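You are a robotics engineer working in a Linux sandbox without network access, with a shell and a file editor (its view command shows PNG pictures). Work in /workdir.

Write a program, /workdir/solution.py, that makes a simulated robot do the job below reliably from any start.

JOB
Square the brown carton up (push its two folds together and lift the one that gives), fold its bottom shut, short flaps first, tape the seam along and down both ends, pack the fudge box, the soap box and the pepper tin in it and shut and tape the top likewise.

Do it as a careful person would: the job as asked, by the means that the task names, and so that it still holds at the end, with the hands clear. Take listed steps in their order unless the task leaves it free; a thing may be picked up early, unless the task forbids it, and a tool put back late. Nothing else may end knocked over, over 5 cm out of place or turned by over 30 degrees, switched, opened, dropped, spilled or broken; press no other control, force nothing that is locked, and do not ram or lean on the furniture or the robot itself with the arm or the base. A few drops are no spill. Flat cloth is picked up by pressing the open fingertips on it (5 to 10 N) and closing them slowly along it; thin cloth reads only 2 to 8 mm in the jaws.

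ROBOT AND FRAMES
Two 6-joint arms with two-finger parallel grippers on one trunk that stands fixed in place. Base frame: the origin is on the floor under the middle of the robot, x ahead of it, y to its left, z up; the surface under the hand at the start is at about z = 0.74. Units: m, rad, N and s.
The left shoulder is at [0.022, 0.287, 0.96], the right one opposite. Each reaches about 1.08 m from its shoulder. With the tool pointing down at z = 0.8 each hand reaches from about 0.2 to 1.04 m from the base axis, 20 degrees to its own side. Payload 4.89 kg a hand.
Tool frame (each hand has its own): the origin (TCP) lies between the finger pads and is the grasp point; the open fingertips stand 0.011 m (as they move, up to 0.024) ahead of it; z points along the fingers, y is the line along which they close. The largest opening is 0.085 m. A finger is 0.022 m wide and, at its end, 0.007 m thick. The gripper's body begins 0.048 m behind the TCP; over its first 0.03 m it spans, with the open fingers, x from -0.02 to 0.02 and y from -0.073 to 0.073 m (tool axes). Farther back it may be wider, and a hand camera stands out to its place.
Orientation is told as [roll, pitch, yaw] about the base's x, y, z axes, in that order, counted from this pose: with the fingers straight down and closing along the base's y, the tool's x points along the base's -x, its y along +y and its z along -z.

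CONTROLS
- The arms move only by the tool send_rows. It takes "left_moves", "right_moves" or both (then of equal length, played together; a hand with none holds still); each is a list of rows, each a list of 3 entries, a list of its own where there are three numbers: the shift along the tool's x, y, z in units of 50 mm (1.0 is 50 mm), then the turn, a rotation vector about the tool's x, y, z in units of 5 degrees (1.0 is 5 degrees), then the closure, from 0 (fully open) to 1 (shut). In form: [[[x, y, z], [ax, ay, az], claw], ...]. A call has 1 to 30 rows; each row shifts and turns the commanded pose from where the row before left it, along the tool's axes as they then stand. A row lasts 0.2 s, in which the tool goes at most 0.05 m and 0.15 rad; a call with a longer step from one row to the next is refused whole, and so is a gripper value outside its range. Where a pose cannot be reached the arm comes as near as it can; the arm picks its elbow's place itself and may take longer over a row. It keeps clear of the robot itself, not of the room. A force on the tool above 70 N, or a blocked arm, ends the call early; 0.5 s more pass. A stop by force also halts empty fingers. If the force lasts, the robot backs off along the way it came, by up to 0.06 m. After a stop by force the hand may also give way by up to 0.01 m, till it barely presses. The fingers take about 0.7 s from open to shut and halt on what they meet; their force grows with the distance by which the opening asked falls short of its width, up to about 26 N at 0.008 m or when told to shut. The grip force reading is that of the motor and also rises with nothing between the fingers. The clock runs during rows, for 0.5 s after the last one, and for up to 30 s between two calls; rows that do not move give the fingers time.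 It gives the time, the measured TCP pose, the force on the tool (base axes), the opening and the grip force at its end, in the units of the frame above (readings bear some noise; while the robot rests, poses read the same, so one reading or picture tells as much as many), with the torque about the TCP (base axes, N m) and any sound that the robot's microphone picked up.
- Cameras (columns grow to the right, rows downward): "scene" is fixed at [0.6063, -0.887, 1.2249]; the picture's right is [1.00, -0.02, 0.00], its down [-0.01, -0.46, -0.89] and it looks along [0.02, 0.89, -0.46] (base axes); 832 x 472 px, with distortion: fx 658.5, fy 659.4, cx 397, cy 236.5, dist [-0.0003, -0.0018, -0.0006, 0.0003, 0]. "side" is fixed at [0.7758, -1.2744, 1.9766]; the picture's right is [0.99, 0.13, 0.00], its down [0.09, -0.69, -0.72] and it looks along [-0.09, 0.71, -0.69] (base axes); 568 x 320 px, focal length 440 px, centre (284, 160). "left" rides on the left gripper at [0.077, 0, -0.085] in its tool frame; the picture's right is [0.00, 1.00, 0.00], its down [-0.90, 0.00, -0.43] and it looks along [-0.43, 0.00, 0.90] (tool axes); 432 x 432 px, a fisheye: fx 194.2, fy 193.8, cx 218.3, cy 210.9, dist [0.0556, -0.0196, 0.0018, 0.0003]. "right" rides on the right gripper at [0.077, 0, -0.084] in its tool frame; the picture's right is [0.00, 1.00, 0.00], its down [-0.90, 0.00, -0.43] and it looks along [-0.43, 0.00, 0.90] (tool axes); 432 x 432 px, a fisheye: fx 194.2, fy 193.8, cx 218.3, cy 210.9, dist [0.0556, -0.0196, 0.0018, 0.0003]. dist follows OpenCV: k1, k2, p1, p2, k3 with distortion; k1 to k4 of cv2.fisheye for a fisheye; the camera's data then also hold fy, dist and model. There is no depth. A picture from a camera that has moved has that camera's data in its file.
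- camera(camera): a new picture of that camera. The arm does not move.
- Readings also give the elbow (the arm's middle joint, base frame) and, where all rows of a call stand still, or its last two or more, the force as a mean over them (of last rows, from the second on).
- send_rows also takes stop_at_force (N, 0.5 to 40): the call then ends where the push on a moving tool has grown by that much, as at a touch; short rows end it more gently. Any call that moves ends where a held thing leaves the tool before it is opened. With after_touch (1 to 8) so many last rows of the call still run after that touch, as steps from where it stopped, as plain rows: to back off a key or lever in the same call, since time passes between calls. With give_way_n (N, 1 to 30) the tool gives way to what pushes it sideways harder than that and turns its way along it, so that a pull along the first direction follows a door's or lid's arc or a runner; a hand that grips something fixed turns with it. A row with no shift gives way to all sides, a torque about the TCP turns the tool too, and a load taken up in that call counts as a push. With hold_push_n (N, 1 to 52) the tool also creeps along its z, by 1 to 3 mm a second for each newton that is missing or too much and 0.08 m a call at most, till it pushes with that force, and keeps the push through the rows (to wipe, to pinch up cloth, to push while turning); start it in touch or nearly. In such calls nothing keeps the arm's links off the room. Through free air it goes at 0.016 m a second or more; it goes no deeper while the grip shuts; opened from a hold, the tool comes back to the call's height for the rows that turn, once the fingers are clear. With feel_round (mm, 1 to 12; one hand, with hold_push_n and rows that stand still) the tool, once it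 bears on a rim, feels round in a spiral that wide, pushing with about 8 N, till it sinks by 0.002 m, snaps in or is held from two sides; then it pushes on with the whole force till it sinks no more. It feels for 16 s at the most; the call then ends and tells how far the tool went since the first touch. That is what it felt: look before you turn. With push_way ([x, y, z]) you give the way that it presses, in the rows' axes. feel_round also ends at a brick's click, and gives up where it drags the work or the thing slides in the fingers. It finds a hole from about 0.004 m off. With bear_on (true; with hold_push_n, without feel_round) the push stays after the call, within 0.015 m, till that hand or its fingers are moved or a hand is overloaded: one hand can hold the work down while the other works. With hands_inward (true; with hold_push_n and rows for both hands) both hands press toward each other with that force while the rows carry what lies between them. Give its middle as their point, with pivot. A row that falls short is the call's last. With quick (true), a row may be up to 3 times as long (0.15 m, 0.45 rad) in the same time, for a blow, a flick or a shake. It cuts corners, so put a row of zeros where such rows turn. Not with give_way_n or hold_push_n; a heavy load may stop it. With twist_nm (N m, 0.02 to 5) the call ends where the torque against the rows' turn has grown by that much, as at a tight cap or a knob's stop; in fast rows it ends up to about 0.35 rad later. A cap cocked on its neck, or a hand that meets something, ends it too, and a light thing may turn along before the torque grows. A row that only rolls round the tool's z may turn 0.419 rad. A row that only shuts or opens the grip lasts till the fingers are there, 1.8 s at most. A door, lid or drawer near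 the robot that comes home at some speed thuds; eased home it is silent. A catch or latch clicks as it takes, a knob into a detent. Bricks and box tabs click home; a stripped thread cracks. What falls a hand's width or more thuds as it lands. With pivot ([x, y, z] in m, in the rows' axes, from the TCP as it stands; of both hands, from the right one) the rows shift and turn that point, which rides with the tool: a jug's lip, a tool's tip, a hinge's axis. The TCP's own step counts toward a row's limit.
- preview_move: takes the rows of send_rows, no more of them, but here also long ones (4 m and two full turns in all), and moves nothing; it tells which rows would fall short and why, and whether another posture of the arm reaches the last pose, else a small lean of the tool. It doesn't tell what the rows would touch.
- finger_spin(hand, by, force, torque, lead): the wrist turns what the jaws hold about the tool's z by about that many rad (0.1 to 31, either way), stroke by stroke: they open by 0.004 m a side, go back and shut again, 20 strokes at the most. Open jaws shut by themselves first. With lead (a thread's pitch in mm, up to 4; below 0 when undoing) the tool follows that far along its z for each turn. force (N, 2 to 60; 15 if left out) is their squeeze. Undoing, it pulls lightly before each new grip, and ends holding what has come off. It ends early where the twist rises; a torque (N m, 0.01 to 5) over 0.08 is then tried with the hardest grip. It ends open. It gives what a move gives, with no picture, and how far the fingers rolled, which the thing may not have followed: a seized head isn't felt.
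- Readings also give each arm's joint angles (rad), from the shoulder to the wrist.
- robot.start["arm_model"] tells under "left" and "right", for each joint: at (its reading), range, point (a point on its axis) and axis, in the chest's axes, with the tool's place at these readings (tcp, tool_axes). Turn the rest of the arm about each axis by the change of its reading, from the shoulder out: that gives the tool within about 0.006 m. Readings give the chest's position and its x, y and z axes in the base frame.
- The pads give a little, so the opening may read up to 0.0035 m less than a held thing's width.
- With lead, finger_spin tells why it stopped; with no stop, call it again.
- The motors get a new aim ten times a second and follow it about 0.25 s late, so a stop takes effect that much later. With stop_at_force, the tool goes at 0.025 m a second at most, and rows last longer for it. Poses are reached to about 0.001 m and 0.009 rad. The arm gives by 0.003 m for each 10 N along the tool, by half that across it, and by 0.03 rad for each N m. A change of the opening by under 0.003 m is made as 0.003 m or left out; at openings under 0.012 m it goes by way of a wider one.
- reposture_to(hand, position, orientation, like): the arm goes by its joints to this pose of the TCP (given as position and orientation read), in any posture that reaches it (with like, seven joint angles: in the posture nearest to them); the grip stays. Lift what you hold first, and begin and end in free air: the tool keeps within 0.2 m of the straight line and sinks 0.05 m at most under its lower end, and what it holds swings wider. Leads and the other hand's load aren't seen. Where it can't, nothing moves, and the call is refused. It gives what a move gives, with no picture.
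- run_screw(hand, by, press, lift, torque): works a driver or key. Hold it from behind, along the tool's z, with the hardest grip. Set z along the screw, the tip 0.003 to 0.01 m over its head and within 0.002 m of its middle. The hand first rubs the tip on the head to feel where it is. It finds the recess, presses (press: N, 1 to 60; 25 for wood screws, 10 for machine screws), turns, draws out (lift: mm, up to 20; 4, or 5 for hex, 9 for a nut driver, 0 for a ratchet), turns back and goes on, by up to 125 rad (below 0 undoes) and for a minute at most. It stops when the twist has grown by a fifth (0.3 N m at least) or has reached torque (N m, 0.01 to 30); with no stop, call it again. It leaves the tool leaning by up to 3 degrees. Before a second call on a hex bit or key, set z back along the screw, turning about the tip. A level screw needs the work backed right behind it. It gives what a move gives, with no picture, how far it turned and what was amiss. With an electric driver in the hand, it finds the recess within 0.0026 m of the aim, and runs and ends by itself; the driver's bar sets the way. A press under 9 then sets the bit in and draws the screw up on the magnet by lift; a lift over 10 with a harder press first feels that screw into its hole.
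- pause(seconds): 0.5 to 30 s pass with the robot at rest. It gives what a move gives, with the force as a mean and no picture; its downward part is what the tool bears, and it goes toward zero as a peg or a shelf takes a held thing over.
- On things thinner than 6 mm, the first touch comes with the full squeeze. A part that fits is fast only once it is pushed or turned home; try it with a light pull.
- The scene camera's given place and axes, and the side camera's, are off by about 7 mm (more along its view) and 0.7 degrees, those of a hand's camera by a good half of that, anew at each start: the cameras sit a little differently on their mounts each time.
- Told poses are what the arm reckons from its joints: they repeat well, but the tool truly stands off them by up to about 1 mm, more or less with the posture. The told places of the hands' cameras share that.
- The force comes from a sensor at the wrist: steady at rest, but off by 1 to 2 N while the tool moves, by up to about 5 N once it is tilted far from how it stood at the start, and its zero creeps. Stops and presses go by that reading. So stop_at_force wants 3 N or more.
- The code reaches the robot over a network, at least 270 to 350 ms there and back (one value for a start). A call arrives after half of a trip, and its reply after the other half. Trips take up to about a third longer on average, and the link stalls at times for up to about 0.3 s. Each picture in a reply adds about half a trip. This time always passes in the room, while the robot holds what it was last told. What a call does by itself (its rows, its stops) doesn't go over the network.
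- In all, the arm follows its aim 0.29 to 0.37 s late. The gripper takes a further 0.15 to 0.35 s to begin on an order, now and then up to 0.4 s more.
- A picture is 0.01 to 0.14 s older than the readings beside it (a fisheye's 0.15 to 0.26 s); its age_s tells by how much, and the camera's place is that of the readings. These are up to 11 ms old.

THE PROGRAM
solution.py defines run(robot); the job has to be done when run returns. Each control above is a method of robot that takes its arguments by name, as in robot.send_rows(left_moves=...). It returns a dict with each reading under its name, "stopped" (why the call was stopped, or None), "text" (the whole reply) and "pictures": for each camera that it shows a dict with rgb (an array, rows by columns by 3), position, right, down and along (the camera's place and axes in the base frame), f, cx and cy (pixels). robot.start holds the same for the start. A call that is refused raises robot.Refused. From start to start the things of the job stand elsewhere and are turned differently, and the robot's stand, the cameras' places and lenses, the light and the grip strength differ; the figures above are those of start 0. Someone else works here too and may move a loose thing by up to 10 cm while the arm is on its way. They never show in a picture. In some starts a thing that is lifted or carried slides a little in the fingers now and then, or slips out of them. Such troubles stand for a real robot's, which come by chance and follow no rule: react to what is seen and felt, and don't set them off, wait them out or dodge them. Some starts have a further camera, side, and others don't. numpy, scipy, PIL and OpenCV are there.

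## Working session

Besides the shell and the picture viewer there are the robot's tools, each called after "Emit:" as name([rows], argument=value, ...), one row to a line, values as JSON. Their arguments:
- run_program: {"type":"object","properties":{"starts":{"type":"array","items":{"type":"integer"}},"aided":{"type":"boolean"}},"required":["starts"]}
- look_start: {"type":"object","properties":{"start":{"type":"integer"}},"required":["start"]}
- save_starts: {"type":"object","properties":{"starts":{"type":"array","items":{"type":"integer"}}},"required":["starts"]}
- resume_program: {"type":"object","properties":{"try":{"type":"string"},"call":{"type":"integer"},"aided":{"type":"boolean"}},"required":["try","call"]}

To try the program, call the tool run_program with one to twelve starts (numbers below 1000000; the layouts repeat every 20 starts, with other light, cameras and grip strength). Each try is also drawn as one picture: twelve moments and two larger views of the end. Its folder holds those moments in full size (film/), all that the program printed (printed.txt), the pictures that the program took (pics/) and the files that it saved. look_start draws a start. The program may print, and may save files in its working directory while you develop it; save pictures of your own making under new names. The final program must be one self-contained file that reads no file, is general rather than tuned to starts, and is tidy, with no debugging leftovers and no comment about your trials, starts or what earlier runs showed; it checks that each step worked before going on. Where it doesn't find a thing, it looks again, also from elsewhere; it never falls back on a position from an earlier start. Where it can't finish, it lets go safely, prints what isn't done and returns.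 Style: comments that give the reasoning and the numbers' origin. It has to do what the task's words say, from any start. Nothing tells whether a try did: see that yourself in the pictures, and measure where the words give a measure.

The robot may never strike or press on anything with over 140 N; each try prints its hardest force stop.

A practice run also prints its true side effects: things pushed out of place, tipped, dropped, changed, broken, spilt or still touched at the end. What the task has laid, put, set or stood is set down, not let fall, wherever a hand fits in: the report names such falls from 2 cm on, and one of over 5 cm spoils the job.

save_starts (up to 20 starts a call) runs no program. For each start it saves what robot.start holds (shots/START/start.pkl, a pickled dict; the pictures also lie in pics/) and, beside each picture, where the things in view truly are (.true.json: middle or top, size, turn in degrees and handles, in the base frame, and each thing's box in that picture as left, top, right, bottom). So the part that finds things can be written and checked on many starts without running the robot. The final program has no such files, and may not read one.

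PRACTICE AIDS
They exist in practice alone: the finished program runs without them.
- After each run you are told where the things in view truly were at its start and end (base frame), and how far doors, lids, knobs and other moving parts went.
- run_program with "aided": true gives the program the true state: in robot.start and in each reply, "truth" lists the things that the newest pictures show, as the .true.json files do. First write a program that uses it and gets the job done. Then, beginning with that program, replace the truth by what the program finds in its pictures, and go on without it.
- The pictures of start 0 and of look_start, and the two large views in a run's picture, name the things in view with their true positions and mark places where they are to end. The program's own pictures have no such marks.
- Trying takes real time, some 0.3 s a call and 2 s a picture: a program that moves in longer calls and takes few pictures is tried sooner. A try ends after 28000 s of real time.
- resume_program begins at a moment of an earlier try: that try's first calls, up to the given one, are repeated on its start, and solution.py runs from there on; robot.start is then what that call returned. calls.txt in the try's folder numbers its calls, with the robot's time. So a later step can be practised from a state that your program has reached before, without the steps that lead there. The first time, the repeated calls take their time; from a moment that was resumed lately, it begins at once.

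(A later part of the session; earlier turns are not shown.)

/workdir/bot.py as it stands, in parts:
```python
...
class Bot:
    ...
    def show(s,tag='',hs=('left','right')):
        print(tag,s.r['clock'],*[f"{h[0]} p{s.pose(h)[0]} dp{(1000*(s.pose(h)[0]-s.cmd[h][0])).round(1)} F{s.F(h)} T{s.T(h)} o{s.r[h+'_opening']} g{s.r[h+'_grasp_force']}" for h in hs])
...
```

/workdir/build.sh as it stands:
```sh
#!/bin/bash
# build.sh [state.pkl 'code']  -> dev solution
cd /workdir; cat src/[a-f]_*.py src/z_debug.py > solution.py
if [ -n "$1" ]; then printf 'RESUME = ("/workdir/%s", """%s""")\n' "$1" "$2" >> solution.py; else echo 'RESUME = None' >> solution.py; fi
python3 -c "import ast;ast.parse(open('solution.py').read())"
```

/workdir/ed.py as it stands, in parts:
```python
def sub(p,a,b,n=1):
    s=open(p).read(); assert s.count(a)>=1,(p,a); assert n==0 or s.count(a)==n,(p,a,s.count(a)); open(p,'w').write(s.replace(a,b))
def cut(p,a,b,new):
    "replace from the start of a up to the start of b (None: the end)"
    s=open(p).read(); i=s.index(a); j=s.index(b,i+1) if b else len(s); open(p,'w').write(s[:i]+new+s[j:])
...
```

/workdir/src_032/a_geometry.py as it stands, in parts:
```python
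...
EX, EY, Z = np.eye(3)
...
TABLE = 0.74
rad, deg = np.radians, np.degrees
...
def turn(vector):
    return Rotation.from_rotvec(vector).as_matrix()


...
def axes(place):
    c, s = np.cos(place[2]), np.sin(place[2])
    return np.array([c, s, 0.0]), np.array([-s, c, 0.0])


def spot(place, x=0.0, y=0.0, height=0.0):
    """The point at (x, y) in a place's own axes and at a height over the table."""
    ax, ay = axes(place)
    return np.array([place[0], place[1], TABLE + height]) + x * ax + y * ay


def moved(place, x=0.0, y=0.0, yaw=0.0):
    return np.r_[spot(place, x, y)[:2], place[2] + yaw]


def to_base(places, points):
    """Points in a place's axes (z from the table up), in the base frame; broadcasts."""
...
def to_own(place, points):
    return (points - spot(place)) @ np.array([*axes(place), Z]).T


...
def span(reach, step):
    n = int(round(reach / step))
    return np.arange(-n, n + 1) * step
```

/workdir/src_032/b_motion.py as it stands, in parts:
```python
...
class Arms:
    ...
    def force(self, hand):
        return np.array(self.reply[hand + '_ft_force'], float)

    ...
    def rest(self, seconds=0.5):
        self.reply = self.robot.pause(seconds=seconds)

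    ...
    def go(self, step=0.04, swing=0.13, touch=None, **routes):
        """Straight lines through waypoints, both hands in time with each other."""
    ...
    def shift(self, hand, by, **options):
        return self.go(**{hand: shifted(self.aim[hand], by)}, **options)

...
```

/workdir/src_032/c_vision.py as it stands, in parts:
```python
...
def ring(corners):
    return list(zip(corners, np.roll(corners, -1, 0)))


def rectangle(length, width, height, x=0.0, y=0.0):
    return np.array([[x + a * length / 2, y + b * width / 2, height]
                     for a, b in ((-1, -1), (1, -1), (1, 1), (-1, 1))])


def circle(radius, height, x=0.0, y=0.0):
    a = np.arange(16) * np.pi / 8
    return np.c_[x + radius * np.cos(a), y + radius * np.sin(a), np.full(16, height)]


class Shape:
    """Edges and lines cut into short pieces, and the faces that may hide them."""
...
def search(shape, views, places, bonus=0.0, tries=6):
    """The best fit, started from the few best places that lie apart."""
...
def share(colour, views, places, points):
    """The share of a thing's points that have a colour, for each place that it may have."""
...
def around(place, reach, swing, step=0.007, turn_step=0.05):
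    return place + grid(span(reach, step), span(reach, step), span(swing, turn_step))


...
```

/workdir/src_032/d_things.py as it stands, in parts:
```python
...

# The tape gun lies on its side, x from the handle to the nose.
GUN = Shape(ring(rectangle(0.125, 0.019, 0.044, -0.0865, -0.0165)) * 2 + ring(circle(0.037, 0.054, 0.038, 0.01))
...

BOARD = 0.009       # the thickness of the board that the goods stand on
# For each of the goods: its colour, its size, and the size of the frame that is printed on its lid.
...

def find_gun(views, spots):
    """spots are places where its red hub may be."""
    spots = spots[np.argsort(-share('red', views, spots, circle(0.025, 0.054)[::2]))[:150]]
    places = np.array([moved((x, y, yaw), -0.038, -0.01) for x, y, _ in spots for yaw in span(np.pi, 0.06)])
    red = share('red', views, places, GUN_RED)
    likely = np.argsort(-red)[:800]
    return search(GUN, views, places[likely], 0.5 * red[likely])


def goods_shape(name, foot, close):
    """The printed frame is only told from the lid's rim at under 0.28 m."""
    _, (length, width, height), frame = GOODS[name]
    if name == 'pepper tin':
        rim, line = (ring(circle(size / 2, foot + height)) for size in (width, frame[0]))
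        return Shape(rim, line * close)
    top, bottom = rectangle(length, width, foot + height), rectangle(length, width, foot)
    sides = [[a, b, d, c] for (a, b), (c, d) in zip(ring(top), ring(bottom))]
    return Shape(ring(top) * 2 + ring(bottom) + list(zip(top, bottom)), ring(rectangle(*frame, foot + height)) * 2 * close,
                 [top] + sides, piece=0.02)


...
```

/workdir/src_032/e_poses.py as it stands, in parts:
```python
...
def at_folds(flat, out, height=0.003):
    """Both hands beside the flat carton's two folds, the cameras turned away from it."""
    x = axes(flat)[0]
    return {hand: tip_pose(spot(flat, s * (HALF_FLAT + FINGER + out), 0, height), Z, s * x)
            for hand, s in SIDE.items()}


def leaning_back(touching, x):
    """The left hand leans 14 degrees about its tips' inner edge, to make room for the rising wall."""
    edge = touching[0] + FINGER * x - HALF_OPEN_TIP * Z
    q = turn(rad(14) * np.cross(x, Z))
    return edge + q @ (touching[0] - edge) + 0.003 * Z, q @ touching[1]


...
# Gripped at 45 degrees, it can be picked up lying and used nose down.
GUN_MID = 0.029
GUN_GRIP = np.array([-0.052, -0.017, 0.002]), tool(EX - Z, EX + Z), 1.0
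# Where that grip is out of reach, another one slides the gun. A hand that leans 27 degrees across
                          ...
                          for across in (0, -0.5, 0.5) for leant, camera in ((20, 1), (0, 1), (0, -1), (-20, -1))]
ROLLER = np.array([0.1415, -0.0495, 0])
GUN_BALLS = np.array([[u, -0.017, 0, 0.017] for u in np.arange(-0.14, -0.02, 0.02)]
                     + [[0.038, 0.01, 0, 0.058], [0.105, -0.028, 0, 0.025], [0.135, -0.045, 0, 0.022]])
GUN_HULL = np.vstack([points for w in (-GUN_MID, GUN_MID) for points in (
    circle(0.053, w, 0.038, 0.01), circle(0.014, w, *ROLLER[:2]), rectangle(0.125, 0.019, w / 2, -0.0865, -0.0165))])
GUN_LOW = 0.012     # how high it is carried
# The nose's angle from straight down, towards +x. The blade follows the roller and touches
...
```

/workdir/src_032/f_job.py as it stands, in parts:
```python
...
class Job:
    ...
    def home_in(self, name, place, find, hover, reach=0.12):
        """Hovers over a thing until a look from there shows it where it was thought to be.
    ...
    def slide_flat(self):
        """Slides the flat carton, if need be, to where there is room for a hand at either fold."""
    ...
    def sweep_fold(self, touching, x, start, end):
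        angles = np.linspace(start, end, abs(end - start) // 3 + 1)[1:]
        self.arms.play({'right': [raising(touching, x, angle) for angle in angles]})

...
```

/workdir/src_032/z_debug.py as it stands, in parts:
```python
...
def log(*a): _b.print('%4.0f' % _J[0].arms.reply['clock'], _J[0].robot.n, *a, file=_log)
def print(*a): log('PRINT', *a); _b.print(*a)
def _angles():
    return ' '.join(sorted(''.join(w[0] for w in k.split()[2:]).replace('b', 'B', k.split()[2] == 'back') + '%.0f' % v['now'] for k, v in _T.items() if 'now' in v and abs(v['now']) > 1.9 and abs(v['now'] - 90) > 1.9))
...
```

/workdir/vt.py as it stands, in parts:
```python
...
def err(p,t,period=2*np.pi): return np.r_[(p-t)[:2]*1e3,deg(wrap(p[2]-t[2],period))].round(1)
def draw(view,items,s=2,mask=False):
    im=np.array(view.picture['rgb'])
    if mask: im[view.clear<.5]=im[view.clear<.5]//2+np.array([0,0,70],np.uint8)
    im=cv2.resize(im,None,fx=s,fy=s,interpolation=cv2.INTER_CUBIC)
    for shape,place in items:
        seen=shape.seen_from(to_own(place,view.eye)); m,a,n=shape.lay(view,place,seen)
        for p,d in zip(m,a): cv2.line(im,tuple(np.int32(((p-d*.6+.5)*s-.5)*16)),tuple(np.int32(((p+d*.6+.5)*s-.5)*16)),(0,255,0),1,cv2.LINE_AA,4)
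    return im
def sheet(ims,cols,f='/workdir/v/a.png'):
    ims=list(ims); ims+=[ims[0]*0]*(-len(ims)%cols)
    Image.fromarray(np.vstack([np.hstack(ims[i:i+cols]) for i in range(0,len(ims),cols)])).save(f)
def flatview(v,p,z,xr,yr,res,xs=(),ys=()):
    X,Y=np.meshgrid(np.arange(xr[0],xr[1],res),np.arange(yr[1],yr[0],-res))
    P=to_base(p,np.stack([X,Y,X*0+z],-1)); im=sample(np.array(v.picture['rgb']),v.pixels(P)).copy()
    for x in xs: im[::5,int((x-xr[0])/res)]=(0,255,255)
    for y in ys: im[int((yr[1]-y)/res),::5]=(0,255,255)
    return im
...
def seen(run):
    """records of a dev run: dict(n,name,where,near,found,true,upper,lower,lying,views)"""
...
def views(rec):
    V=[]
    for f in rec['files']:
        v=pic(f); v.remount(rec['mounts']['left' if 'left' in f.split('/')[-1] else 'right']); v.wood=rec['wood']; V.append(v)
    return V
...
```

View /workdir/v/a.png

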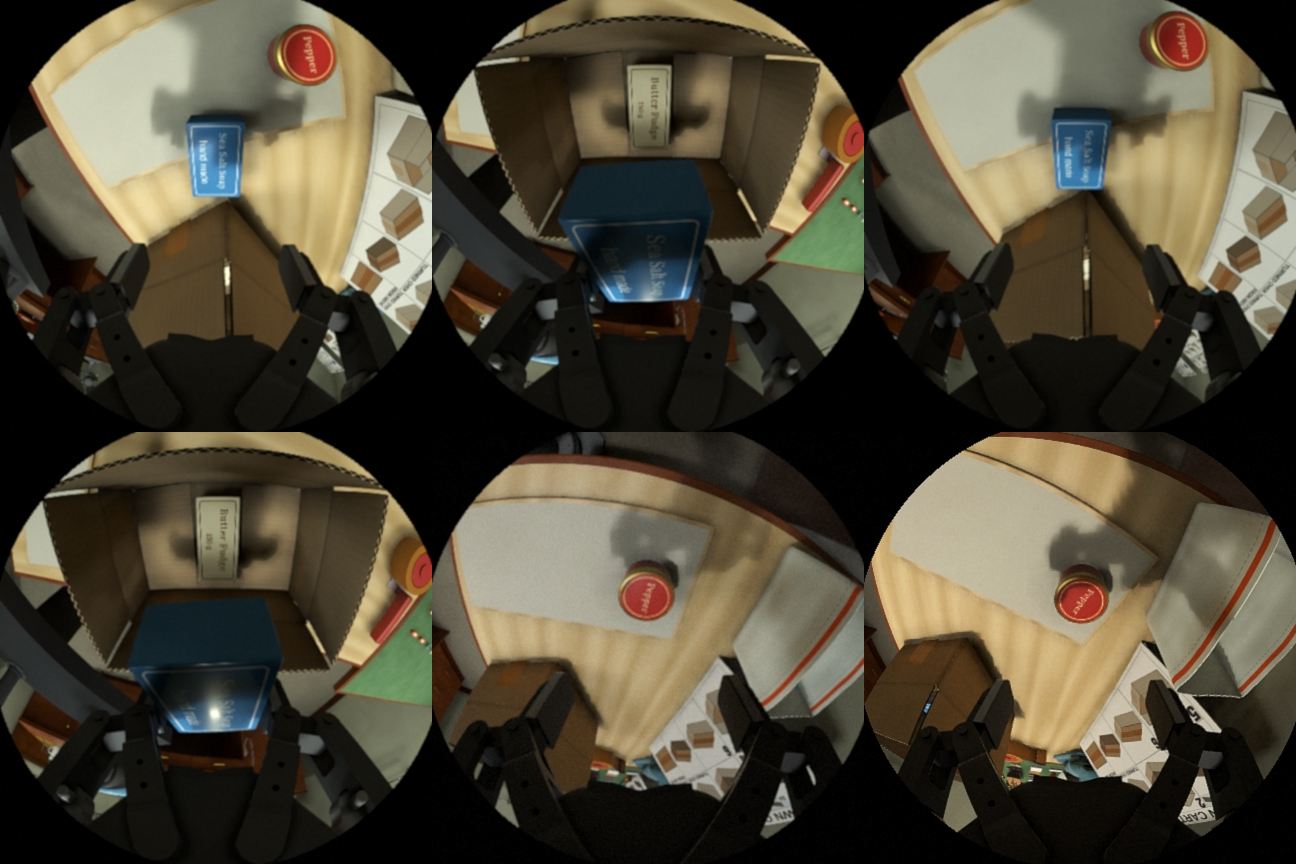

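```bash
cd /workdir && cat > exp1.txt <<'E'
arms = self.arms
def tell(tag, x):
    arms.rest(); self.robot.camera(camera='scene')
    log(tag, 'FR', (np.array([x, Z]) @ arms.force('right')).round(1), 'FL', (np.array([x, Z]) @ arms.force('left')).round(1), _angles(), 'base', (to_own(flat, np.array(_T['brown carton']['centre'])) * 1e3).round(1))
self.slide_flat()
flat = self.flat = self.home_in('flat carton', self.flat, self.find_flat, lambda flat: at_folds(flat, 0.012, 0.12), 0.016)
globals().update(flat=flat, arms=arms, self=self)
x = axes(flat)[0]
arms.go(step=0.025, **at_folds(flat, 0.012, 0.07))
arms.go(touch=6, step=0.005, **at_folds(flat, 0.012))
arms.go(step=0.003, **at_folds(flat, 0.004)); tell('free', x)
arms.go(touch=5, step=0.002, **at_folds(flat, -0.006)); tell('touch', x)
left, right = arms.aim['left'], arms.aim['right']
log('tips', to_own(flat, left[0]) * 1e3, to_own(flat, right[0]) * 1e3)
arms.shift('right', -0.026 * x, step=0.003); tell('squeezed', x)
self.sweep_fold(right, x, 3, 45); tell(45, x)
arms.go(step=0.01, left=leaning_back(left, x)); tell('leant', x)
self.sweep_fold(right, x, 45, 66); tell(66, x)
self.sweep_fold(right, x, 66, 87); tell(87, x)
arms.shift('left', 0.02 * Z - 0.015 * x, step=0.005); tell('left off', x)
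arms.shift('left', 0.2 * Z - 0.05 * x); tell('left up', x)
for a in (87, 99, 111, 123): self.sweep_fold(right, x, a, a + 12); tell(a + 12, x)
E
./build.sh runs/032_start110/state_15.pkl "$(cat exp1.txt)"
```

```text
(no output)
```

Emit:
resume_program(try="032_start110", call=15, aided=true)

```text
start 110: the program ran to its end; ended at 81 s after 41 calls; force stops 0; side effects: carton right is still touched; picture: runs/033_start110/film.png
truly, at the start (base frame, m): brown carton middle [0.598, 0.018, 0.742], turned -45.0 degrees; fudge box middle [0.35, 0.138, 0.767], turned -45.0 degrees; brown carton inside top [0.566, -0.014, 0.828], turned -45.0 degrees; soap box middle [0.428, 0.216, 0.766], turned -45.0 degrees; pepper tin middle [0.506, 0.293, 0.768], turned -45.0 degrees; open gear bag middle [0.619, 0.456, 0.794]; cabin door lever middle [0.573, 0.801, 1.021], turned to -0.0 degrees (shut 0.0, open 40.0); brown carton back bottom flap middle [0.651, -0.169, 0.752], turned to 0.0 degrees (shut 90.0, open 0.0); brown carton right bottom flap middle [0.679, -0.191, 0.745], turned to -0.0 degrees (shut 90.0, open 0.0); brown carton back wall middle [0.718, -0.102, 0.752], turned to 178.0 degrees (shut 90.0, open 0.0); carton leaflet middle [0.873, 0.258, 0.873], turned -45.0 degrees; brown carton front bottom flap middle [0.531, -0.049, 0.742], turned to 0.0 degrees (shut 90.0, open 0.0); brown carton right wall middle [0.743, -0.127, 0.745], turned to 2.0 degrees (shut 90.0, open 0.0); brown carton left bottom flap middle [0.509, -0.021, 0.749], turned to 0.0 degrees (shut 90.0, open 0.0); brown carton left wall middle [0.573, 0.043, 0.749], turned to 2.0 degrees (shut 90.0, open 0.0); brown carton back top flap middle [0.784, -0.036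, 0.752], turned to 0.0 degrees (shut 90.0, open 0.0)
truly, at the end (base frame, m): brown carton middle [0.593, 0.021, 0.742], turned -45.0 degrees; fudge box middle [0.35, 0.138, 0.767], turned -45.0 degrees; brown carton inside top [0.562, -0.011, 0.828], turned -45.0 degrees; soap box middle [0.428, 0.216, 0.766], turned -45.0 degrees; pepper tin middle [0.506, 0.293, 0.768], turned -45.0 degrees; brown carton right wall middle [0.665, -0.051, 0.827], turned to 103.9 degrees (shut 90.0, open 0.0); brown carton back wall middle [0.564, 0.05, 0.91], turned to 76.1 degrees (shut 90.0, open 0.0); brown carton right top flap middle [0.728, 0.013, 0.826], turned to -0.0 degrees (shut 90.0, open 0.0); brown carton right bottom flap middle [0.601, -0.115, 0.826], turned to -0.0 degrees (shut 90.0, open 0.0); brown carton back top flap middle [0.63, 0.116, 0.91], turned to 0.0 degrees (shut 90.0, open 0.0); brown carton back bottom flap middle [0.498, -0.017, 0.91], turned to 0.0 degrees (shut 90.0, open 0.0); brown carton left wall middle [0.492, 0.121, 0.826], turned to 103.9 degrees (shut 90.0, open 0.0); brown carton left top flap middle [0.556, 0.185, 0.826], turned to 0.0 degrees (shut 90.0, open 0.0); brown carton left bottom flap middle [0.429, 0.057, 0.826], turned to 0.0 degrees (shut 90.0, open 0.0); brown carton front top flap middle [0.659, 0.087, 0.742], turned to 0.0 degrees (shut 90.0, open 0.0); brown carton front bottom flap middle [0.527, -0.046, 0.742], turned to 0.0 degrees (shut 90.0, open 0.0)
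truly, parts that move: cabin door lever turns from 0 (shut) to 40 (open) degrees: -0 at the start, -0 to -0 on the way, -0 at the end; brown carton back bottom flap turns from 90 (shut) to 0 (open) degrees: 0 at the start, 0 to 0 on the way, 0 at the end; brown carton right bottom flap turns from 90 (shut) to 0 (open) degrees: -0 at the start, -0 to -0 on the way, -0 at the end; brown carton back wall turns from 90 (shut) to 0 (open) degrees: 178 at the start, 76.1 to 178 on the way, 76.1 at the end; brown carton front bottom flap turns from 90 (shut) to 0 (open) degrees: 0 at the start, 0 to 0 on the way, 0 at the end; brown carton right wall turns from 90 (shut) to 0 (open) degrees: 2 at the start, 2 to 103.9 on the way, 103.9 at the end; brown carton left bottom flap turns from 90 (shut) to 0 (open) degrees: 0 at the start, 0 to 0 on the way, 0 at the end; brown carton left wall turns from 90 (shut) to 0 (open) degrees: 2 at the start, 2 to 103.9 on the way, 103.9 at the end
FAILED Trouble('a move ended early (out of reach)')
```

```bash
cd /workdir && cut -c1-140 runs/033_start110/log.txt | tail -16
```

```text
  27 19 slide_flat flat 0.45/153 True  moved [-0 3 -0.5] err [-0 -1 -0.1]
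  32 23  flat 0.54/77 True  moved [-1 -0 0.2] err [-1 -1 0.1]
  42 28 free FR [0.1 0.4] FL [-0.4 -0.7] Bw178 lw2 rw2 base [-83.9   0.9   2. ]
  42 29   !  ['touch']
  45 31 touch FR [-0.1  0.4] FL [-0.6 -0.3] Bw178 lw2 rw2 base [-84.6   0.2   2. ]
  45 31 tips [-215.224   -0.274   23.8  ] [216.395  -0.068  24.5  ]
  50 34 squeezed FR [35.9  0.7] FL [-33.    5.6] Bw177 lw3 rw3 base [-95.9  -1.2   2. ]
  55 37 45 FR [4.7 1.8] FL [-5.  -0.8] Bw136 lw44 rw44 base [-84.6   0.2   2. ]
  58 40 leant FR [4.7 1.6] FL [-4.1 -2. ] Bw136 lw44 rw44 base [-84.6   0.2   4. ]
  63 43 66 FR [4.7 6.1] FL [-5.1 -2.3] Bw114 lw66 rw66 base [-84.6   0.2   4. ]
  67 46 87 FR [12.2 12.9] FL [-14.2  -1.3] Bw93 lw87 rw87 base [-83.9  -0.5   5. ]
  71 49 left off FR [1.4 4.4] FL [ 0.1 -1. ] Bw92 lw88 rw88 base [-84.6   0.2   2. ]
  75 52 left up FR [0.9 2.8] FL [ 0.  -1.3] Bw92 lw88 rw88 base [-85.3  -0.5   2. ]
  78 55 99 FR [0.4 2.1] FL [-0.1 -1.3] Bw81 lw99 rw99 base [-88.2  -0.5   2. ]
  78 56   ! sweep_fold ['right hand out of reach, approached as far as the arm can: row 3 (row 3: the arm would meet the other arm; short by
  80 56 FAILED Trouble('a move ended early (out of reach)') 
```

```bash
cd /workdir && sed -n 1,215p src/c_vision.py; cat > t33.py <<'E'
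from vt import *
ims=[]
for run,ns in (('032_start7',(473,476,485)),('029_start17',(510,513,516))):
  for r in seen(run):
    if r['n'] in ns and r['name']=='gun':
        v=views(r)[0]; ims.append(np.array(v.picture['rgb'])[:300]); print(run,r['n'],r['true'])
print([ (r['n']) for r in seen('029_start17') if r['name']=='gun'][-12:], [ (r['n']) for r in seen('026_start8') if r['name']=='gun'][-12:])
sheet(ims[:6],3)
E
python3 t33.py
```

```text
# -------------------------------------------------------------------- vision
# Things are found by laying a wire model over the hand cameras' pictures: first a
# search over all places that the thing may have, then a fit to the edges.

PADS = np.array([Z, EX, EY])    # from the tool's axes to ones in which the finger pads lie level


class View:
    """A hand camera's picture, made ready for measuring."""

    def __init__(self, picture, mount=np.zeros(6), wood=None):
        self.picture, self.wood = picture, wood
        self.remount(mount)
        rgb = np.asarray(picture['rgb'], np.float32)
        # Logarithms make a contrast the same in light and shade and under any colour cast.
        self.sharp, self.soft = (np.log(cv2.GaussianBlur(rgb, (0, 0), s) + 8) for s in (0.7, 1.5))
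        grey = self.sharp.mean(-1)
        self.detail = cv2.GaussianBlur(np.abs(grey - cv2.GaussianBlur(grey, (0, 0), 2)), (0, 0), 2)
        rows, columns = np.indices(rgb.shape[:2])
        # The black gripper fills the picture from the fingertips down; the lens ends at 1.1 rad.
        bright = np.exp(self.sharp.max(-1))
        black = (bright < 0.3 * np.percentile(bright, 95)) & (np.ptp(self.soft, axis=-1) < 0.8) & (rows > picture['cy'] - 10)
        black = cv2.morphologyEx(black.astype(np.uint8), cv2.MORPH_OPEN, np.ones((7, 7)))
        clear = cv2.dilate(black, np.ones((9, 9))) == 0
        clear &= np.hypot(columns - picture['cx'], rows - picture['cy']) < 1.12 * picture['f']
        self.clear = cv2.erode(clear.astype(np.float32), np.ones((5, 5)), borderValue=0)

    def remount(self, mount):
        """Corrects the told camera by a shift and a turn in its own axes."""
        told = np.array([self.picture[k] for k in ('right', 'down', 'along')], float)
        self.eye = self.picture['position'] + mount[:3] @ told
        self.axes = turn(mount[3:]).T @ told

    def in_hand(self, pose):
        """The same picture in the pads' axes, where a slip in the fingers is a place like any other."""
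        view = copy.copy(self)
        view.eye = PADS @ pose[1].T @ (self.eye - pose[0]) + TABLE * Z
        view.axes = self.axes @ pose[1] @ PADS.T
        return view

    def pixels(self, points):
        p = self.picture
        x, y, z = np.moveaxis((points - self.eye) @ self.axes.T, -1, 0)
        r = np.hypot(x, y) + 1e-9
        angle = np.arctan2(r, z)
        scale = angle * np.polyval([*p['dist'][3::-1], 1], np.minimum(angle * angle, 2)) / r
        return np.stack([p['cx'] + p['f'] * scale * x, p['cy'] + p['fy'] * scale * y], -1)

    def tints(self, points):
        """Red and blue against green at some points, and whether each point is in sight."""
        pixels = self.pixels(points)
        colour = sample(self.soft, pixels)
        return colour[..., [0, 2]] - colour[..., [1]], sample(self.clear, pixels) > 0.5


def sample(image, pixels):
    flat = np.asarray(pixels, np.float32).reshape(1, -1, 2)
    # cv2.remap takes under 32768 points in a row.
    parts = [cv2.remap(image, flat[:, i:i + 32000], None, cv2.INTER_LINEAR)[0]
             for i in range(0, flat.shape[1], 32000)]
    return np.concatenate(parts).reshape(pixels.shape[:-1] + image.shape[2:])


def ring(corners):
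    return list(zip(corners, np.roll(corners, -1, 0)))


def rectangle(length, width, height, x=0.0, y=0.0):
    return np.array([[x + a * length / 2, y + b * width / 2, height]
                     for a, b in ((-1, -1), (1, -1), (1, 1), (-1, 1))])


def circle(radius, height, x=0.0, y=0.0):
    a = np.arange(16) * np.pi / 8
    return np.c_[x + radius * np.cos(a), y + radius * np.sin(a), np.full(16, height)]


class Shape:
    """Edges and lines cut into short pieces, and the faces that may hide them."""

    def __init__(self, edges, lines=(), faces=(), piece=0.025, faint=0.1):
        self.faint = faint
        middles, halves, kinds = [], [], []
        for is_line, group in enumerate((edges, lines)):
            for a, b in group:
                a, b = np.array(a, float), np.array(b, float)
                n = max(1, round(norm(b - a) / piece))
                middles += [a + (b - a) * (k + 0.5) / n for k in range(n)]
                halves += [(b - a) / (2 * n)] * n
                kinds += [is_line] * n
        self.middles, self.halves, self.is_line = np.array(middles), np.array(halves), np.array(kinds, bool)
        self.faces = [np.array(f, float) for f in faces]

    def in_hand(self, grip):
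        """The shape in the pads' axes; grip is the tool's pose in the shape's own."""
        shape, frame = copy.copy(self), grip[1] @ PADS.T
        shape.middles, shape.halves = (self.middles - grip[0]) @ frame, self.halves @ frame
        shape.faces = [(face - grip[0]) @ frame for face in self.faces]
        return shape

    def seen_from(self, eye):
        """Which pieces an eye (in the shape's axes) sees; a face does not hide its own rim."""
        rays = self.middles - eye
        seen = norm(np.cross(unit(rays), unit(self.halves))) > 0.25
        for a, b, _, d in self.faces:
            normal = np.cross(b - a, d - a)
            t = ((a - eye) @ normal) / (rays @ normal + 1e-12)
            hit = eye + t[:, None] * rays - a
            within = [np.abs(hit @ e / (e @ e) - 0.5) < 0.5 for e in (b - a, d - a)]
            seen &= ~(within[0] & within[1] & (t > 0) & ((1 - t) * norm(rays) > 0.006))
        return seen

    def lay(self, view, places, seen):
        """Middle, half length and normal of the pieces in a picture, for one or many places."""
        places = np.asarray(places)[..., None, :]
        a, b = (view.pixels(to_base(places, (self.middles + s * self.halves)[seen])) for s in (-0.7, 0.7))
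        along = (b - a) / 2
        return (a + b) / 2, along, along[..., ::-1] * [1, -1] / (norm(along)[..., None] + 1e-6)


def strength(left, middle, right, is_line, faint):
    """From 0 to 1: how well three colours across a piece make an edge, or a dark or light line."""
    step = norm(left - right) / np.sqrt(3)
    a, b = (left - middle).mean(-1), (right - middle).mean(-1)
    contrast = np.where(is_line, 2 * np.minimum(abs(a), abs(b)) * (a * b > 0), step) ** 2
    return contrast / (contrast + faint ** 2)


def rough_scores(shape, views, places):
    """How well the shape lies on edges at each place, with about 3 pixels of play."""
    total, count = np.zeros(len(places)), np.zeros(len(places))
    for view in views:
        seen = shape.seen_from(to_own(np.mean(places, 0), view.eye))
        for i in range(0, len(places), 4000):
            middle, along, normal = shape.lay(view, places[i:i + 4000], seen)
            colours = [sum(sample(view.soft, middle + s * along + k * normal) for s in (-1, 1)) / 2
                       for k in (-3, 0, 3)]
            clear = sample(view.clear, middle)
            total[i:i + 4000] += (clear * strength(*colours, shape.is_line[seen], shape.faint)).sum(1)
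            count[i:i + 4000] += clear.sum(1)
    # Twenty pieces of a poor score are added, so that a place half out of sight cannot win.
    return (total + 20 * 0.2) / (count + 20)


def edge_marks(shape, view, place, play):
    """For each piece in sight: the best edge within play pixels across it, and its strength."""
    seen = shape.seen_from(to_own(place, view.eye))
    seen[seen] = sample(view.clear, shape.lay(view, place, seen)[0]) > 0.5 if seen.any() else []
    if not seen.any():
        return seen, np.zeros((0, 2)), np.zeros((0, 2)), np.zeros(0)
    middle, along, normal = shape.lay(view, place, seen)
    offsets = span(play + 2, 0.25)
    points = middle[:, None] + offsets[:, None] * normal[:, None]
    colour = np.mean([sample(view.sharp, points + s * along[:, None]) for s in (-1, -0.5, 0, 0.5, 1)], 0)
    # The colours are compared 2 pixels to either side of a line, 1.25 of an edge.
    line = shape.is_line[seen][:, None, None]
    before, after = np.where(line, colour[:, :-16], colour[:, 3:-13]), np.where(line, colour[:, 16:], colour[:, 13:-3])
    score = strength(before, colour[:, 8:-8], after, line[..., 0], shape.faint)
    # Of the peaks, a fair one close by is preferred to a stronger one farther off.
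    offsets, score = offsets[9:-9], score[:, 1:-1] * (score[:, 1:-1] >= np.maximum(score[:, :-2], score[:, 2:]))
    best = np.argmax(score * np.exp(-0.5 * (offsets / play) ** 2), 1)
    return seen, middle + offsets[best][:, None] * normal, normal, score[np.arange(len(best)), best]


def fit(shape, views, place):
    """Pulls the shape onto the nearest edges. Gives the place, its score and the pieces in sight."""
    place = np.array(place, float)
    for play in (5, 3, 2):
        marks = [(view, *edge_marks(shape, view, place, play)) for view in views]

        def misses(p):
            off = [((shape.lay(view, p, seen)[0] - mark) * normal).sum(1) for view, seen, mark, normal, _ in marks]
            return np.concatenate(off)

        weight, start = np.concatenate([m[4] for m in marks]), place
        # The weak pull towards the start holds what the edges leave free, as a tin's yaw.
        place = least_squares(lambda p: np.r_[misses(p) * weight, (p - start) * [30, 30, 5]], place,
                              loss='cauchy', f_scale=play / 4, x_scale=[0.001, 0.001, 0.01], max_nfev=8).x
    hits = weight * np.exp(-0.5 * misses(place) ** 2)
    return place, (hits.sum() + 5 * 0.2) / (len(hits) + 5), len(hits)


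def search(shape, views, places, bonus=0.0, tries=6):
    """The best fit, started from the few best places that lie apart."""
    scores = rough_scores(shape, views, places) + bonus
    extra = np.broadcast_to(bonus, scores.shape)
    found = []
    for _ in range(min(tries, len(places))):
        i = np.argmax(scores)
        place, score, count = fit(shape, views, places[i])
        found.append((score + extra[i], place, score, count))
        scores[(norm(places[:, :2] - places[i, :2]) < 0.015) & (np.abs(places[:, 2] - places[i, 2]) < 0.1)] = -9
    return max(found, key=lambda f: f[0])[1:]


# Colours are judged against the table's wood, which takes out the camera's cast.
COLOURS = {'brown': lambda r, b: (np.abs(r) < 0.15) & (np.abs(b) < 0.12),
           'red': lambda r, b: (r > 0.25) & (b > -0.1),
           'orange': lambda r, b: (r > 0.08) & (b < -0.2),
           'blue': lambda r, b: b - r > 0.58,
           'cream': lambda r, b: (r < 0.02) & (np.abs(b - r - 0.38) < 0.3),
           'pale': lambda r, b: (b > 0.1) & (r < 0) & (b - r < 0.7)}


def share(colour, views, places, points):
    """The share of a thing's points that have a colour, for each place that it may have."""
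    points = to_base(np.asarray(places)[..., None, :], points)
    hits = count = 0
    for view in views:
        tint, clear = view.tints(points)
        hits = hits + (COLOURS[colour](*np.moveaxis(tint - view.wood, -1, 0)) & clear)
        count = count + clear
    return np.where(count > 0, hits / np.maximum(count, 1), 0.2).mean(-1)       # 0.2 where none sees it
032_start7 473 [ 0.956 -0.394  2.164]
032_start7 476 [ 0.956 -0.394  2.164]
032_start7 485 [ 0.956 -0.394  2.164]
029_start17 510 [ 0.945 -0.46   2.932]
[474, 477, 483, 486, 489, 492, 495, 498, 501, 504, 507, 510] [313, 316, 322, 325, 328, 331, 334, 337, 340, 343, 346, 349]
```

View /workdir/v/a.png

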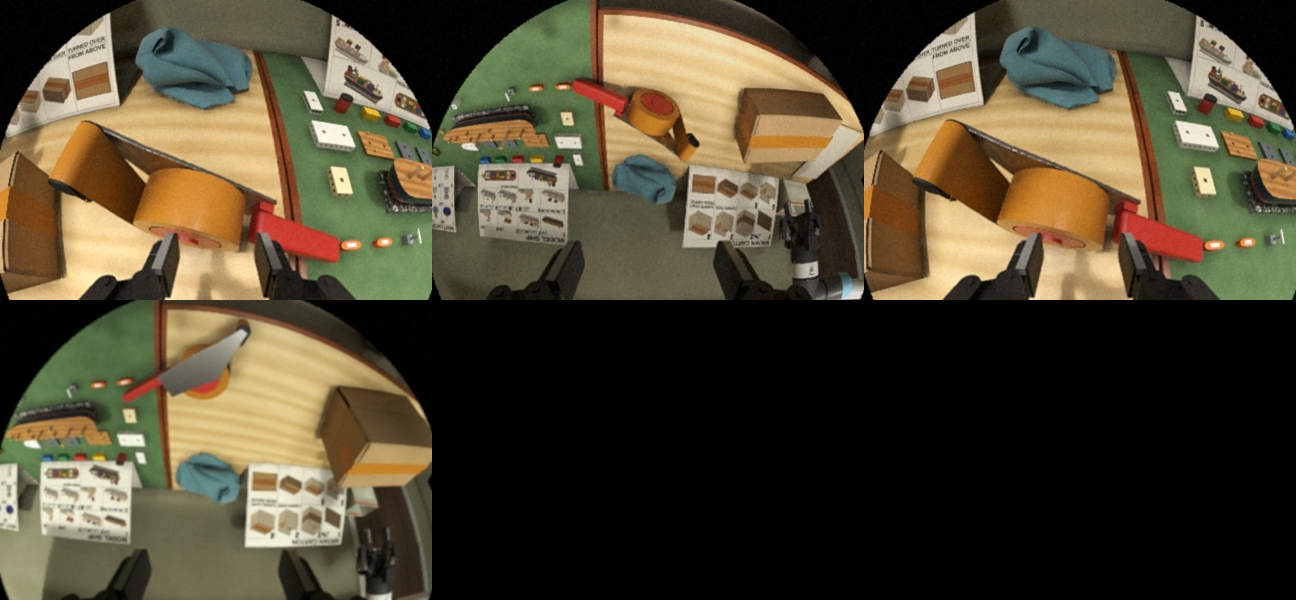

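```bash
cd /workdir && python3 - <<'E'
import glob,re
for f in sorted(glob.glob('runs/0[23]*/log.txt')):
    L=open(f).read().split('\n'); last=''; ev=[]; n=0; prev=None
    for i,l in enumerate(L):
        if ' roll ' in l: last=' '.join(l.split()[3:6])
        if '>> take_gun' in l: last='-'; prev=None
        if 'check_gun<take_gun' in l: n+=1
        m=re.search(r'check_gun<(\w+).*true dz dx \[(.*?)\]',l)
        if m:
            d=list(map(float,m[2].split()))[:2]
            if prev is not None and max(abs(a-b) for a,b in zip(d,prev))>3.5: ev.append('slide%d@%s/%s'%(((d[0]-prev[0])**2+(d[1]-prev[1])**2)**.5,m[1],last))
            elif prev is None and max(map(abs,d))>3.5: ev.append('slide%d@raise'%((d[0]**2+d[1]**2)**.5))
            prev=d
        if 'left the tool' in l and '(right hand)' in l and re.search('gun|roller|tape',l): ev.append('OUT@%s/%s'%(l.split('!')[1].split()[0][:22],last))
    if ev: print(f.split('/')[1],n,ev)
E
```

```text
024_start0 0 ['slide5@raise', 'slide5@tape/60 50 a90', 'slide6@put_gun_back/60 50 a90', 'slide4@raise', 'slide7@tape/60 50 a90', 'slide7@put_gun_back/60 50 a90', 'slide7@tape/60 50 a90', 'slide9@put_gun_back/60 50 a90']
024_start13 0 ['slide13@put_gun_back/-122 -12 a180']
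024_start8 0 ['slide8@put_gun_back/-105 50 a90']
026_start13 0 ['slide4@raise']
026_start17 0 ['slide4@raise']
026_start8 0 ['OUT@tape/-']
029_start1 0 ['slide4@raise']
029_start17 0 ['OUT@take_gun<tape/-', 'slide4@raise', 'OUT@put_gun_back<return_gu/190 100 n-10', 'slide44@raise', 'OUT@put_gun_back<return_gu/190 100 n-10']
029_start3 0 ['slide5@put_gun_back/190 100 n-10', 'slide5@raise', 'OUT@take_gun<tape/-']
029_start4 0 ['slide7@land/-143 42 n58', 'slide5@raise', 'slide36@raise', 'OUT@put_gun_back<free_hand/190 100 n-10']
029_start7 0 ['OUT@take_gun<tape/-', 'slide5@put_gun_back/190 100 n-10', 'OUT@put_gun_back<return_gu/190 100 n-10']
030_start17 1 ['OUT@take_gun<tape/-', 'OUT@put_gun_back<spy_gun<r/190 110 n-10']
031_start17 2 ['slide12@put_gun_back/190 110 n-10', 'slide6@put_gun_back/190 110 n-10']
032_start100 2 ['slide6@raise', 'slide5@raise']
032_start109 2 ['slide4@raise', 'slide4@raise']
032_start112 1 ['OUT@take_gun<tape/-', 'OUT@move_roller<lay_tape<t/127 45 n-10']
032_start114 2 ['slide7@raise', 'slide4@raise']
032_start118 2 ['slide5@raise']
032_start119 4 ['slide7@raise', 'slide7@put_gun_back/190 110 n-10']
032_start5 2 ['slide4@raise']
032_start7 2 ['slide10@put_gun_back/190 110 n-10', 'OUT@put_gun_back<spy_gun<r/190 110 n-10']
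```

```bash
cd /workdir && cat > t34.py <<'E'
from vt import *
ims=[]
for run,ns in (('029_start17',(507,510)),('026_start8',(346,349))):
  for r in seen(run):
    if r['n'] in ns and r['name']=='gun':
        v=views(r)[0]; print(run,r['n'],r['true'],(v.eye-spot(r['true'])).round(2))
        im=flatview(v,r['true'],0.056,(-.17,.18),(-.08,.08),.0006)
        for x in np.arange(-.15,.16,.05): im[::6,int((x+.17)/.0006)]=(0,255,255)
        for y in np.arange(-.05,.06,.05): im[int((.08-y)/.0006),::6]=(0,255,255)
        ims.append(im)
sheet(ims,2)
import json
for f in ('029_start17','026_start8','032_start7'):
    fs=sorted(glob.glob('runs/%s/pics/*.true.json'%f)); print(f,len(fs))
E
python3 t34.py
```

```text
029_start17 507 [ 0.945 -0.46   2.932] [-0.02  0.05  0.27]
029_start17 510 [ 0.945 -0.46   2.932] [-0.17 -0.12  0.41]
026_start8 346 [ 0.784 -0.212  1.466] [-0.   -0.07  0.27]
026_start8 349 [ 0.784 -0.212  1.466] [-0.11 -0.27  0.41]
029_start17 0
026_start8 0
032_start7 0
```

View /workdir/v/a.png

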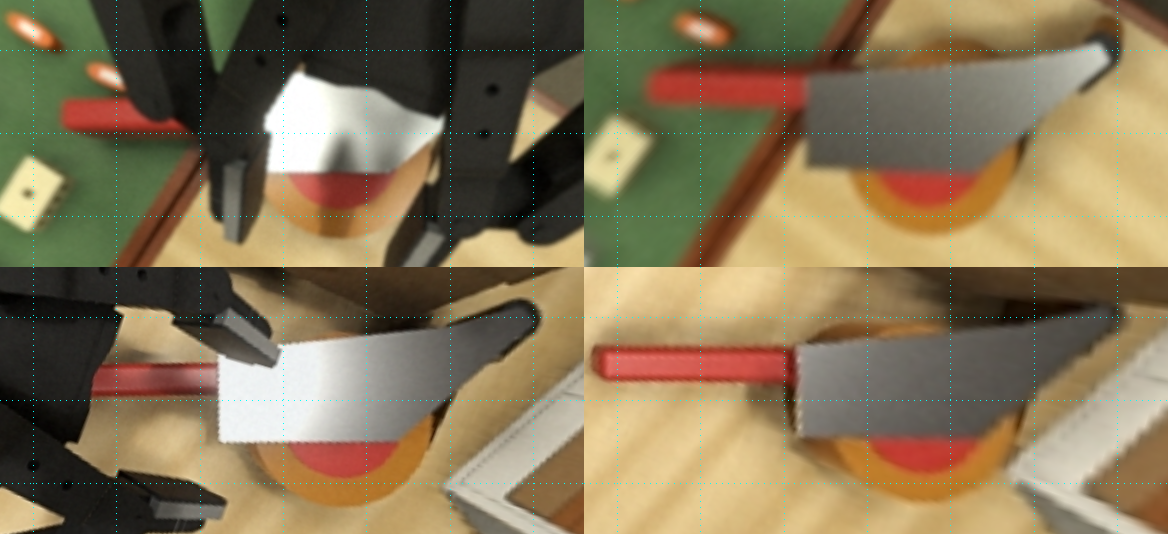

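```bash
cd /workdir && cat ed.py | head -20; python3 - <<'E'
from ed import *
cut(D,'# The tape gun lies on its side','BOARD = 0.009','''# The tape gun, hub up: x from the handle to the nose, z from its side plate to its red hub.
GUN_MID = 0.029     # half its width
HANDLE, HUB, ROLLER = np.array([[-0.0865, -0.0165, 0], [0.038, 0.01, 0], [0.1415, -0.0495, 0]])
GUN = Shape(ring(rectangle(0.125, 0.019, 0.044, *HANDLE[:2])) * 2 + ring(circle(0.037, 0.054, *HUB[:2]))
            + ring(circle(0.053, 0.053, *HUB[:2])) + ring(circle(0.012, 0.054, *ROLLER[:2])[::2]))
GUN_PLATE = np.array([(x, y, -GUN_MID) for x, y in ((-0.039, -0.033), (0.05, -0.039), (0.142, -0.058), (0.145, -0.04),
                                                    (0.068, 0.025), (-0.039, 0.024))])
GUN_HULL = np.vstack([points for z in (-GUN_MID, GUN_MID) for points in (
    circle(0.053, z, *HUB[:2]), circle(0.014, z, *ROLLER[:2]), rectangle(0.125, 0.019, z / 2, *HANDLE[:2]))])
# How it may lie after a fall: rolled about its handle, and with its nose raised, by so many degrees.
HUB_UP, HUB_DOWN, ON_RIM, ON_BACK = LIES = (0, 0), (180, 0), (-90, 21.6), (90, 7.4)


def lying(lie, points):
    """Points of the gun, given from the middle of its width, in the axes of its place."""
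    def turned(points):
        return (points - HANDLE) @ (turn(-rad(lie[1]) * EY) @ turn(rad(lie[0]) * EX)).T + HANDLE

    return turned(np.array(points, float)) - turned(GUN_HULL)[:, 2].min() * Z


def prism(lower, upper):
    return [[a, b, d, c] for (a, b), (c, d) in zip(ring(lower), ring(upper))]


def gun_shape(lie):
    if lie == HUB_UP:
        return GUN
    handle = [rectangle(0.125, 0.019, z, *HANDLE[:2]) for z in (-0.015, 0.015)]
    rims, hubs = ([circle(radius, z, *HUB[:2]) for z in (-0.024, 0.024)] for radius in (0.053, 0.037))
    edges = [edge for outline in handle * 2 + rims + hubs + [GUN_PLATE] for edge in ring(outline)]
    faces = (handle + prism(*handle) + prism(rims[0][::2], rims[1][::2]) + [rim[k::4] for rim in rims for k in (0, 2)]
             + [rectangle(0.11, 0.06, -GUN_MID, 0.016, -0.006)])
    return Shape(lying(lie, edges), faces=lying(lie, faces))


''')
cut(D,'def find_gun(views, spots):','def goods_shape','''def find_gun(views, spots, lies=(HUB_UP,)):
    """spots are places where the middle of its red handle may be. Gives its place, score and lie."""
    found = []
    for lie in lies:
        handle = lying(lie, HANDLE + np.outer(span(0.052, 0.013), EX))
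        near = spots[np.argsort(-share('red', views, spots, circle(0.006, handle[4, 2])[::4]))[:500]]
        yaws = np.outer(span(np.pi, 0.06), Z)
        places = (to_base(yaws, -HANDLE) * [1, 1, 0] + yaws + near[:, None] * [1, 1, 0]).reshape(-1, 3)
        # What shows of the roll from above: its hub and face, the part beside the plate, or its rim.
        face = circle(0.045, 0.024 * np.cos(rad(lie[0])), *HUB[:2])
        roll = lying(lie, face[2:7] if lie == HUB_DOWN else face)
        roll = roll[roll[:, 2] > 0.045]
        red = np.vstack([handle] + [lying(lie, circle(0.025, 0.025, *HUB[:2])[::2])] * (lie == HUB_UP))

        def bonus(places):
            return 0.5 * share('red', views, places, red) + 0.2 * share('orange', views, places, roll)

        places = places[np.argsort(-bonus(places))[:800]]
        place, score, _ = search(gun_shape(lie), views, places, bonus(places))
        found.append((score + bonus(place), place, score, lie))
    return max(found, key=lambda f: f[0])[1:]


''')
sub(D,'''    sides = [[a, b, d, c] for (a, b), (c, d) in zip(ring(top), ring(bottom))]
''','')
sub(D,'[top] + sides, piece','[top] + prism(top, bottom), piece')
sub(E,'''GUN_MID = 0.029
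''','')
sub(E,'''ROLLER = np.array([0.1415, -0.0495, 0])
''','')
cut(E,'GUN_HULL = ','GUN_LOW = ','')
E
cat > t35.py <<'E'
from vt import *
import collections as C
def test(run,ns=None,every=1,show=None):
  R=[r for r in seen(run) if r['name']=='gun' and (ns is None or ns[0]<=r['n']<=ns[1])][::every]
  for r in R:
    V=views(r); t=time.time()
    spots=around(moved(r['near'],*HANDLE[:2]),0.3,0,0.006)
    F=[find_gun(V,spots,(l,)) for l in LIES]; b=find_gun(V,spots,LIES)
    print(run[:3],run[9:],r['n'],'h%.2f'%(V[0].eye[2]-TABLE),np.round([f[1] for f in F],2),b[2],err(b[0],r['true']),'%.1fs'%((time.time()-t)/2))
    if show is not None: show.append(draw(V[0],[(gun_shape(b[2]),b[0])],1)[:300])
if __name__=='__main__':
    S=[]
    test('032_start7',(473,488),1,S); test('029_start17',(501,510),1,S); test('026_start8',(346,349),1,S); test('032_start112',(120,200)); test('031_start17',(420,540))
    sheet(S[:2]+S[4:5]+S[-3:],3)
E
python3 t35.py
```

```text
def sub(p,a,b,n=1):
    s=open(p).read(); assert s.count(a)>=1,(p,a); assert n==0 or s.count(a)==n,(p,a,s.count(a)); open(p,'w').write(s.replace(a,b))
def cut(p,a,b,new):
    "replace from the start of a up to the start of b (None: the end)"
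    s=open(p).read(); i=s.index(a); j=s.index(b,i+1) if b else len(s); open(p,'w').write(s[:i]+new+s[j:])
A,B,C,D,E,F,ZD=['/workdir/src/'+f for f in('a_geometry.py','b_motion.py','c_vision.py','d_things.py','e_poses.py','f_job.py','z_debug.py')]
032 7 473 h0.24 [0.52 0.36 0.51 0.27] (-90, 21.6) [-10.8 -10.7   0.9] 1.1s
032 7 476 h0.41 [0.41 0.31 0.64 0.39] (-90, 21.6) [-11.7 -10.5   0.8] 1.1s
032 7 479 h0.24 [0.51 0.18 0.51 0.31] (-90, 21.6) [-11.2 -10.4   0.8] 1.0s
032 7 482 h0.41 [0.41 0.4  0.64 0.42] (-90, 21.6) [-11.8  -9.6   0.7] 1.0s
032 7 485 h0.24 [0.49 0.35 0.51 0.3 ] (-90, 21.6) [-11.1 -10.6   0.9] 1.0s
032 7 488 h0.41 [0.35 0.4  0.65 0.41] (-90, 21.6) [-11.9  -9.8   0.6] 1.1s
029 17 501 h0.27 [0.59 0.3  0.27 0.38] (0, 0) [ 59.7 -16.2  56.8] 1.0s
029 17 504 h0.41 [0.6  0.51 0.35 0.4 ] (180, 0) [ -6.9 -34.9  -1.8] 1.0s
029 17 507 h0.27 [0.59 0.3  0.31 0.24] (0, 0) [ 60.2 -16.1  56.9] 0.9s
029 17 510 h0.41 [0.6  0.51 0.32 0.37] (180, 0) [ -7.3 -34.8  -1.7] 1.0s
026 8 346 h0.27 [0.36 0.52 0.19 0.31] (180, 0) [-32.    2.2   1.1] 1.0s
026 8 349 h0.41 [0.55 0.7  0.5  0.33] (180, 0) [-34.   -0.2   0. ] 1.0s
032 112 122 h0.24 [0.58 0.22 0.23 0.32] (0, 0) [-3.   0.3 -0.3] 1.0s
032 112 125 h0.24 [0.54 0.62 0.46 0.36] (0, 0) [-2.7 -4.6 -0.1] 1.0s
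032 112 130 h0.14 [0.52 0.3  0.18 0.13] (0, 0) [-3.8 -2.7  0.3] 1.0s
032 112 199 h0.24 [0.61 0.39 0.32 0.27] (0, 0) [224.1 -18.4   9.8] 1.0s
031 17 429 h0.25 [0.63 0.63 0.58 0.4 ] (0, 0) [-0.1  0.3  0.1] 1.0s
031 17 434 h0.15 [0.55 0.28 0.19 0.2 ] (0, 0) [-2.  -0.9 -1. ] 1.0s
031 17 523 h0.24 [0.49 0.31 0.36 0.36] (0, 0) [-0.9  0.9 -0.3] 1.1s
031 17 526 h0.24 [0.54 0.61 0.25 0.45] (0, 0) [-2.5 -0.8  1.3] 1.1s
031 17 531 h0.14 [0.31 0.22 0.2  0.18] (0, 0) [2.9 1.  3.4] 1.1s
031 17 539 h0.24 [0.64 0.65 0.49 0.51] (0, 0) [-1.  -3.2  0.6] 0.9s
```

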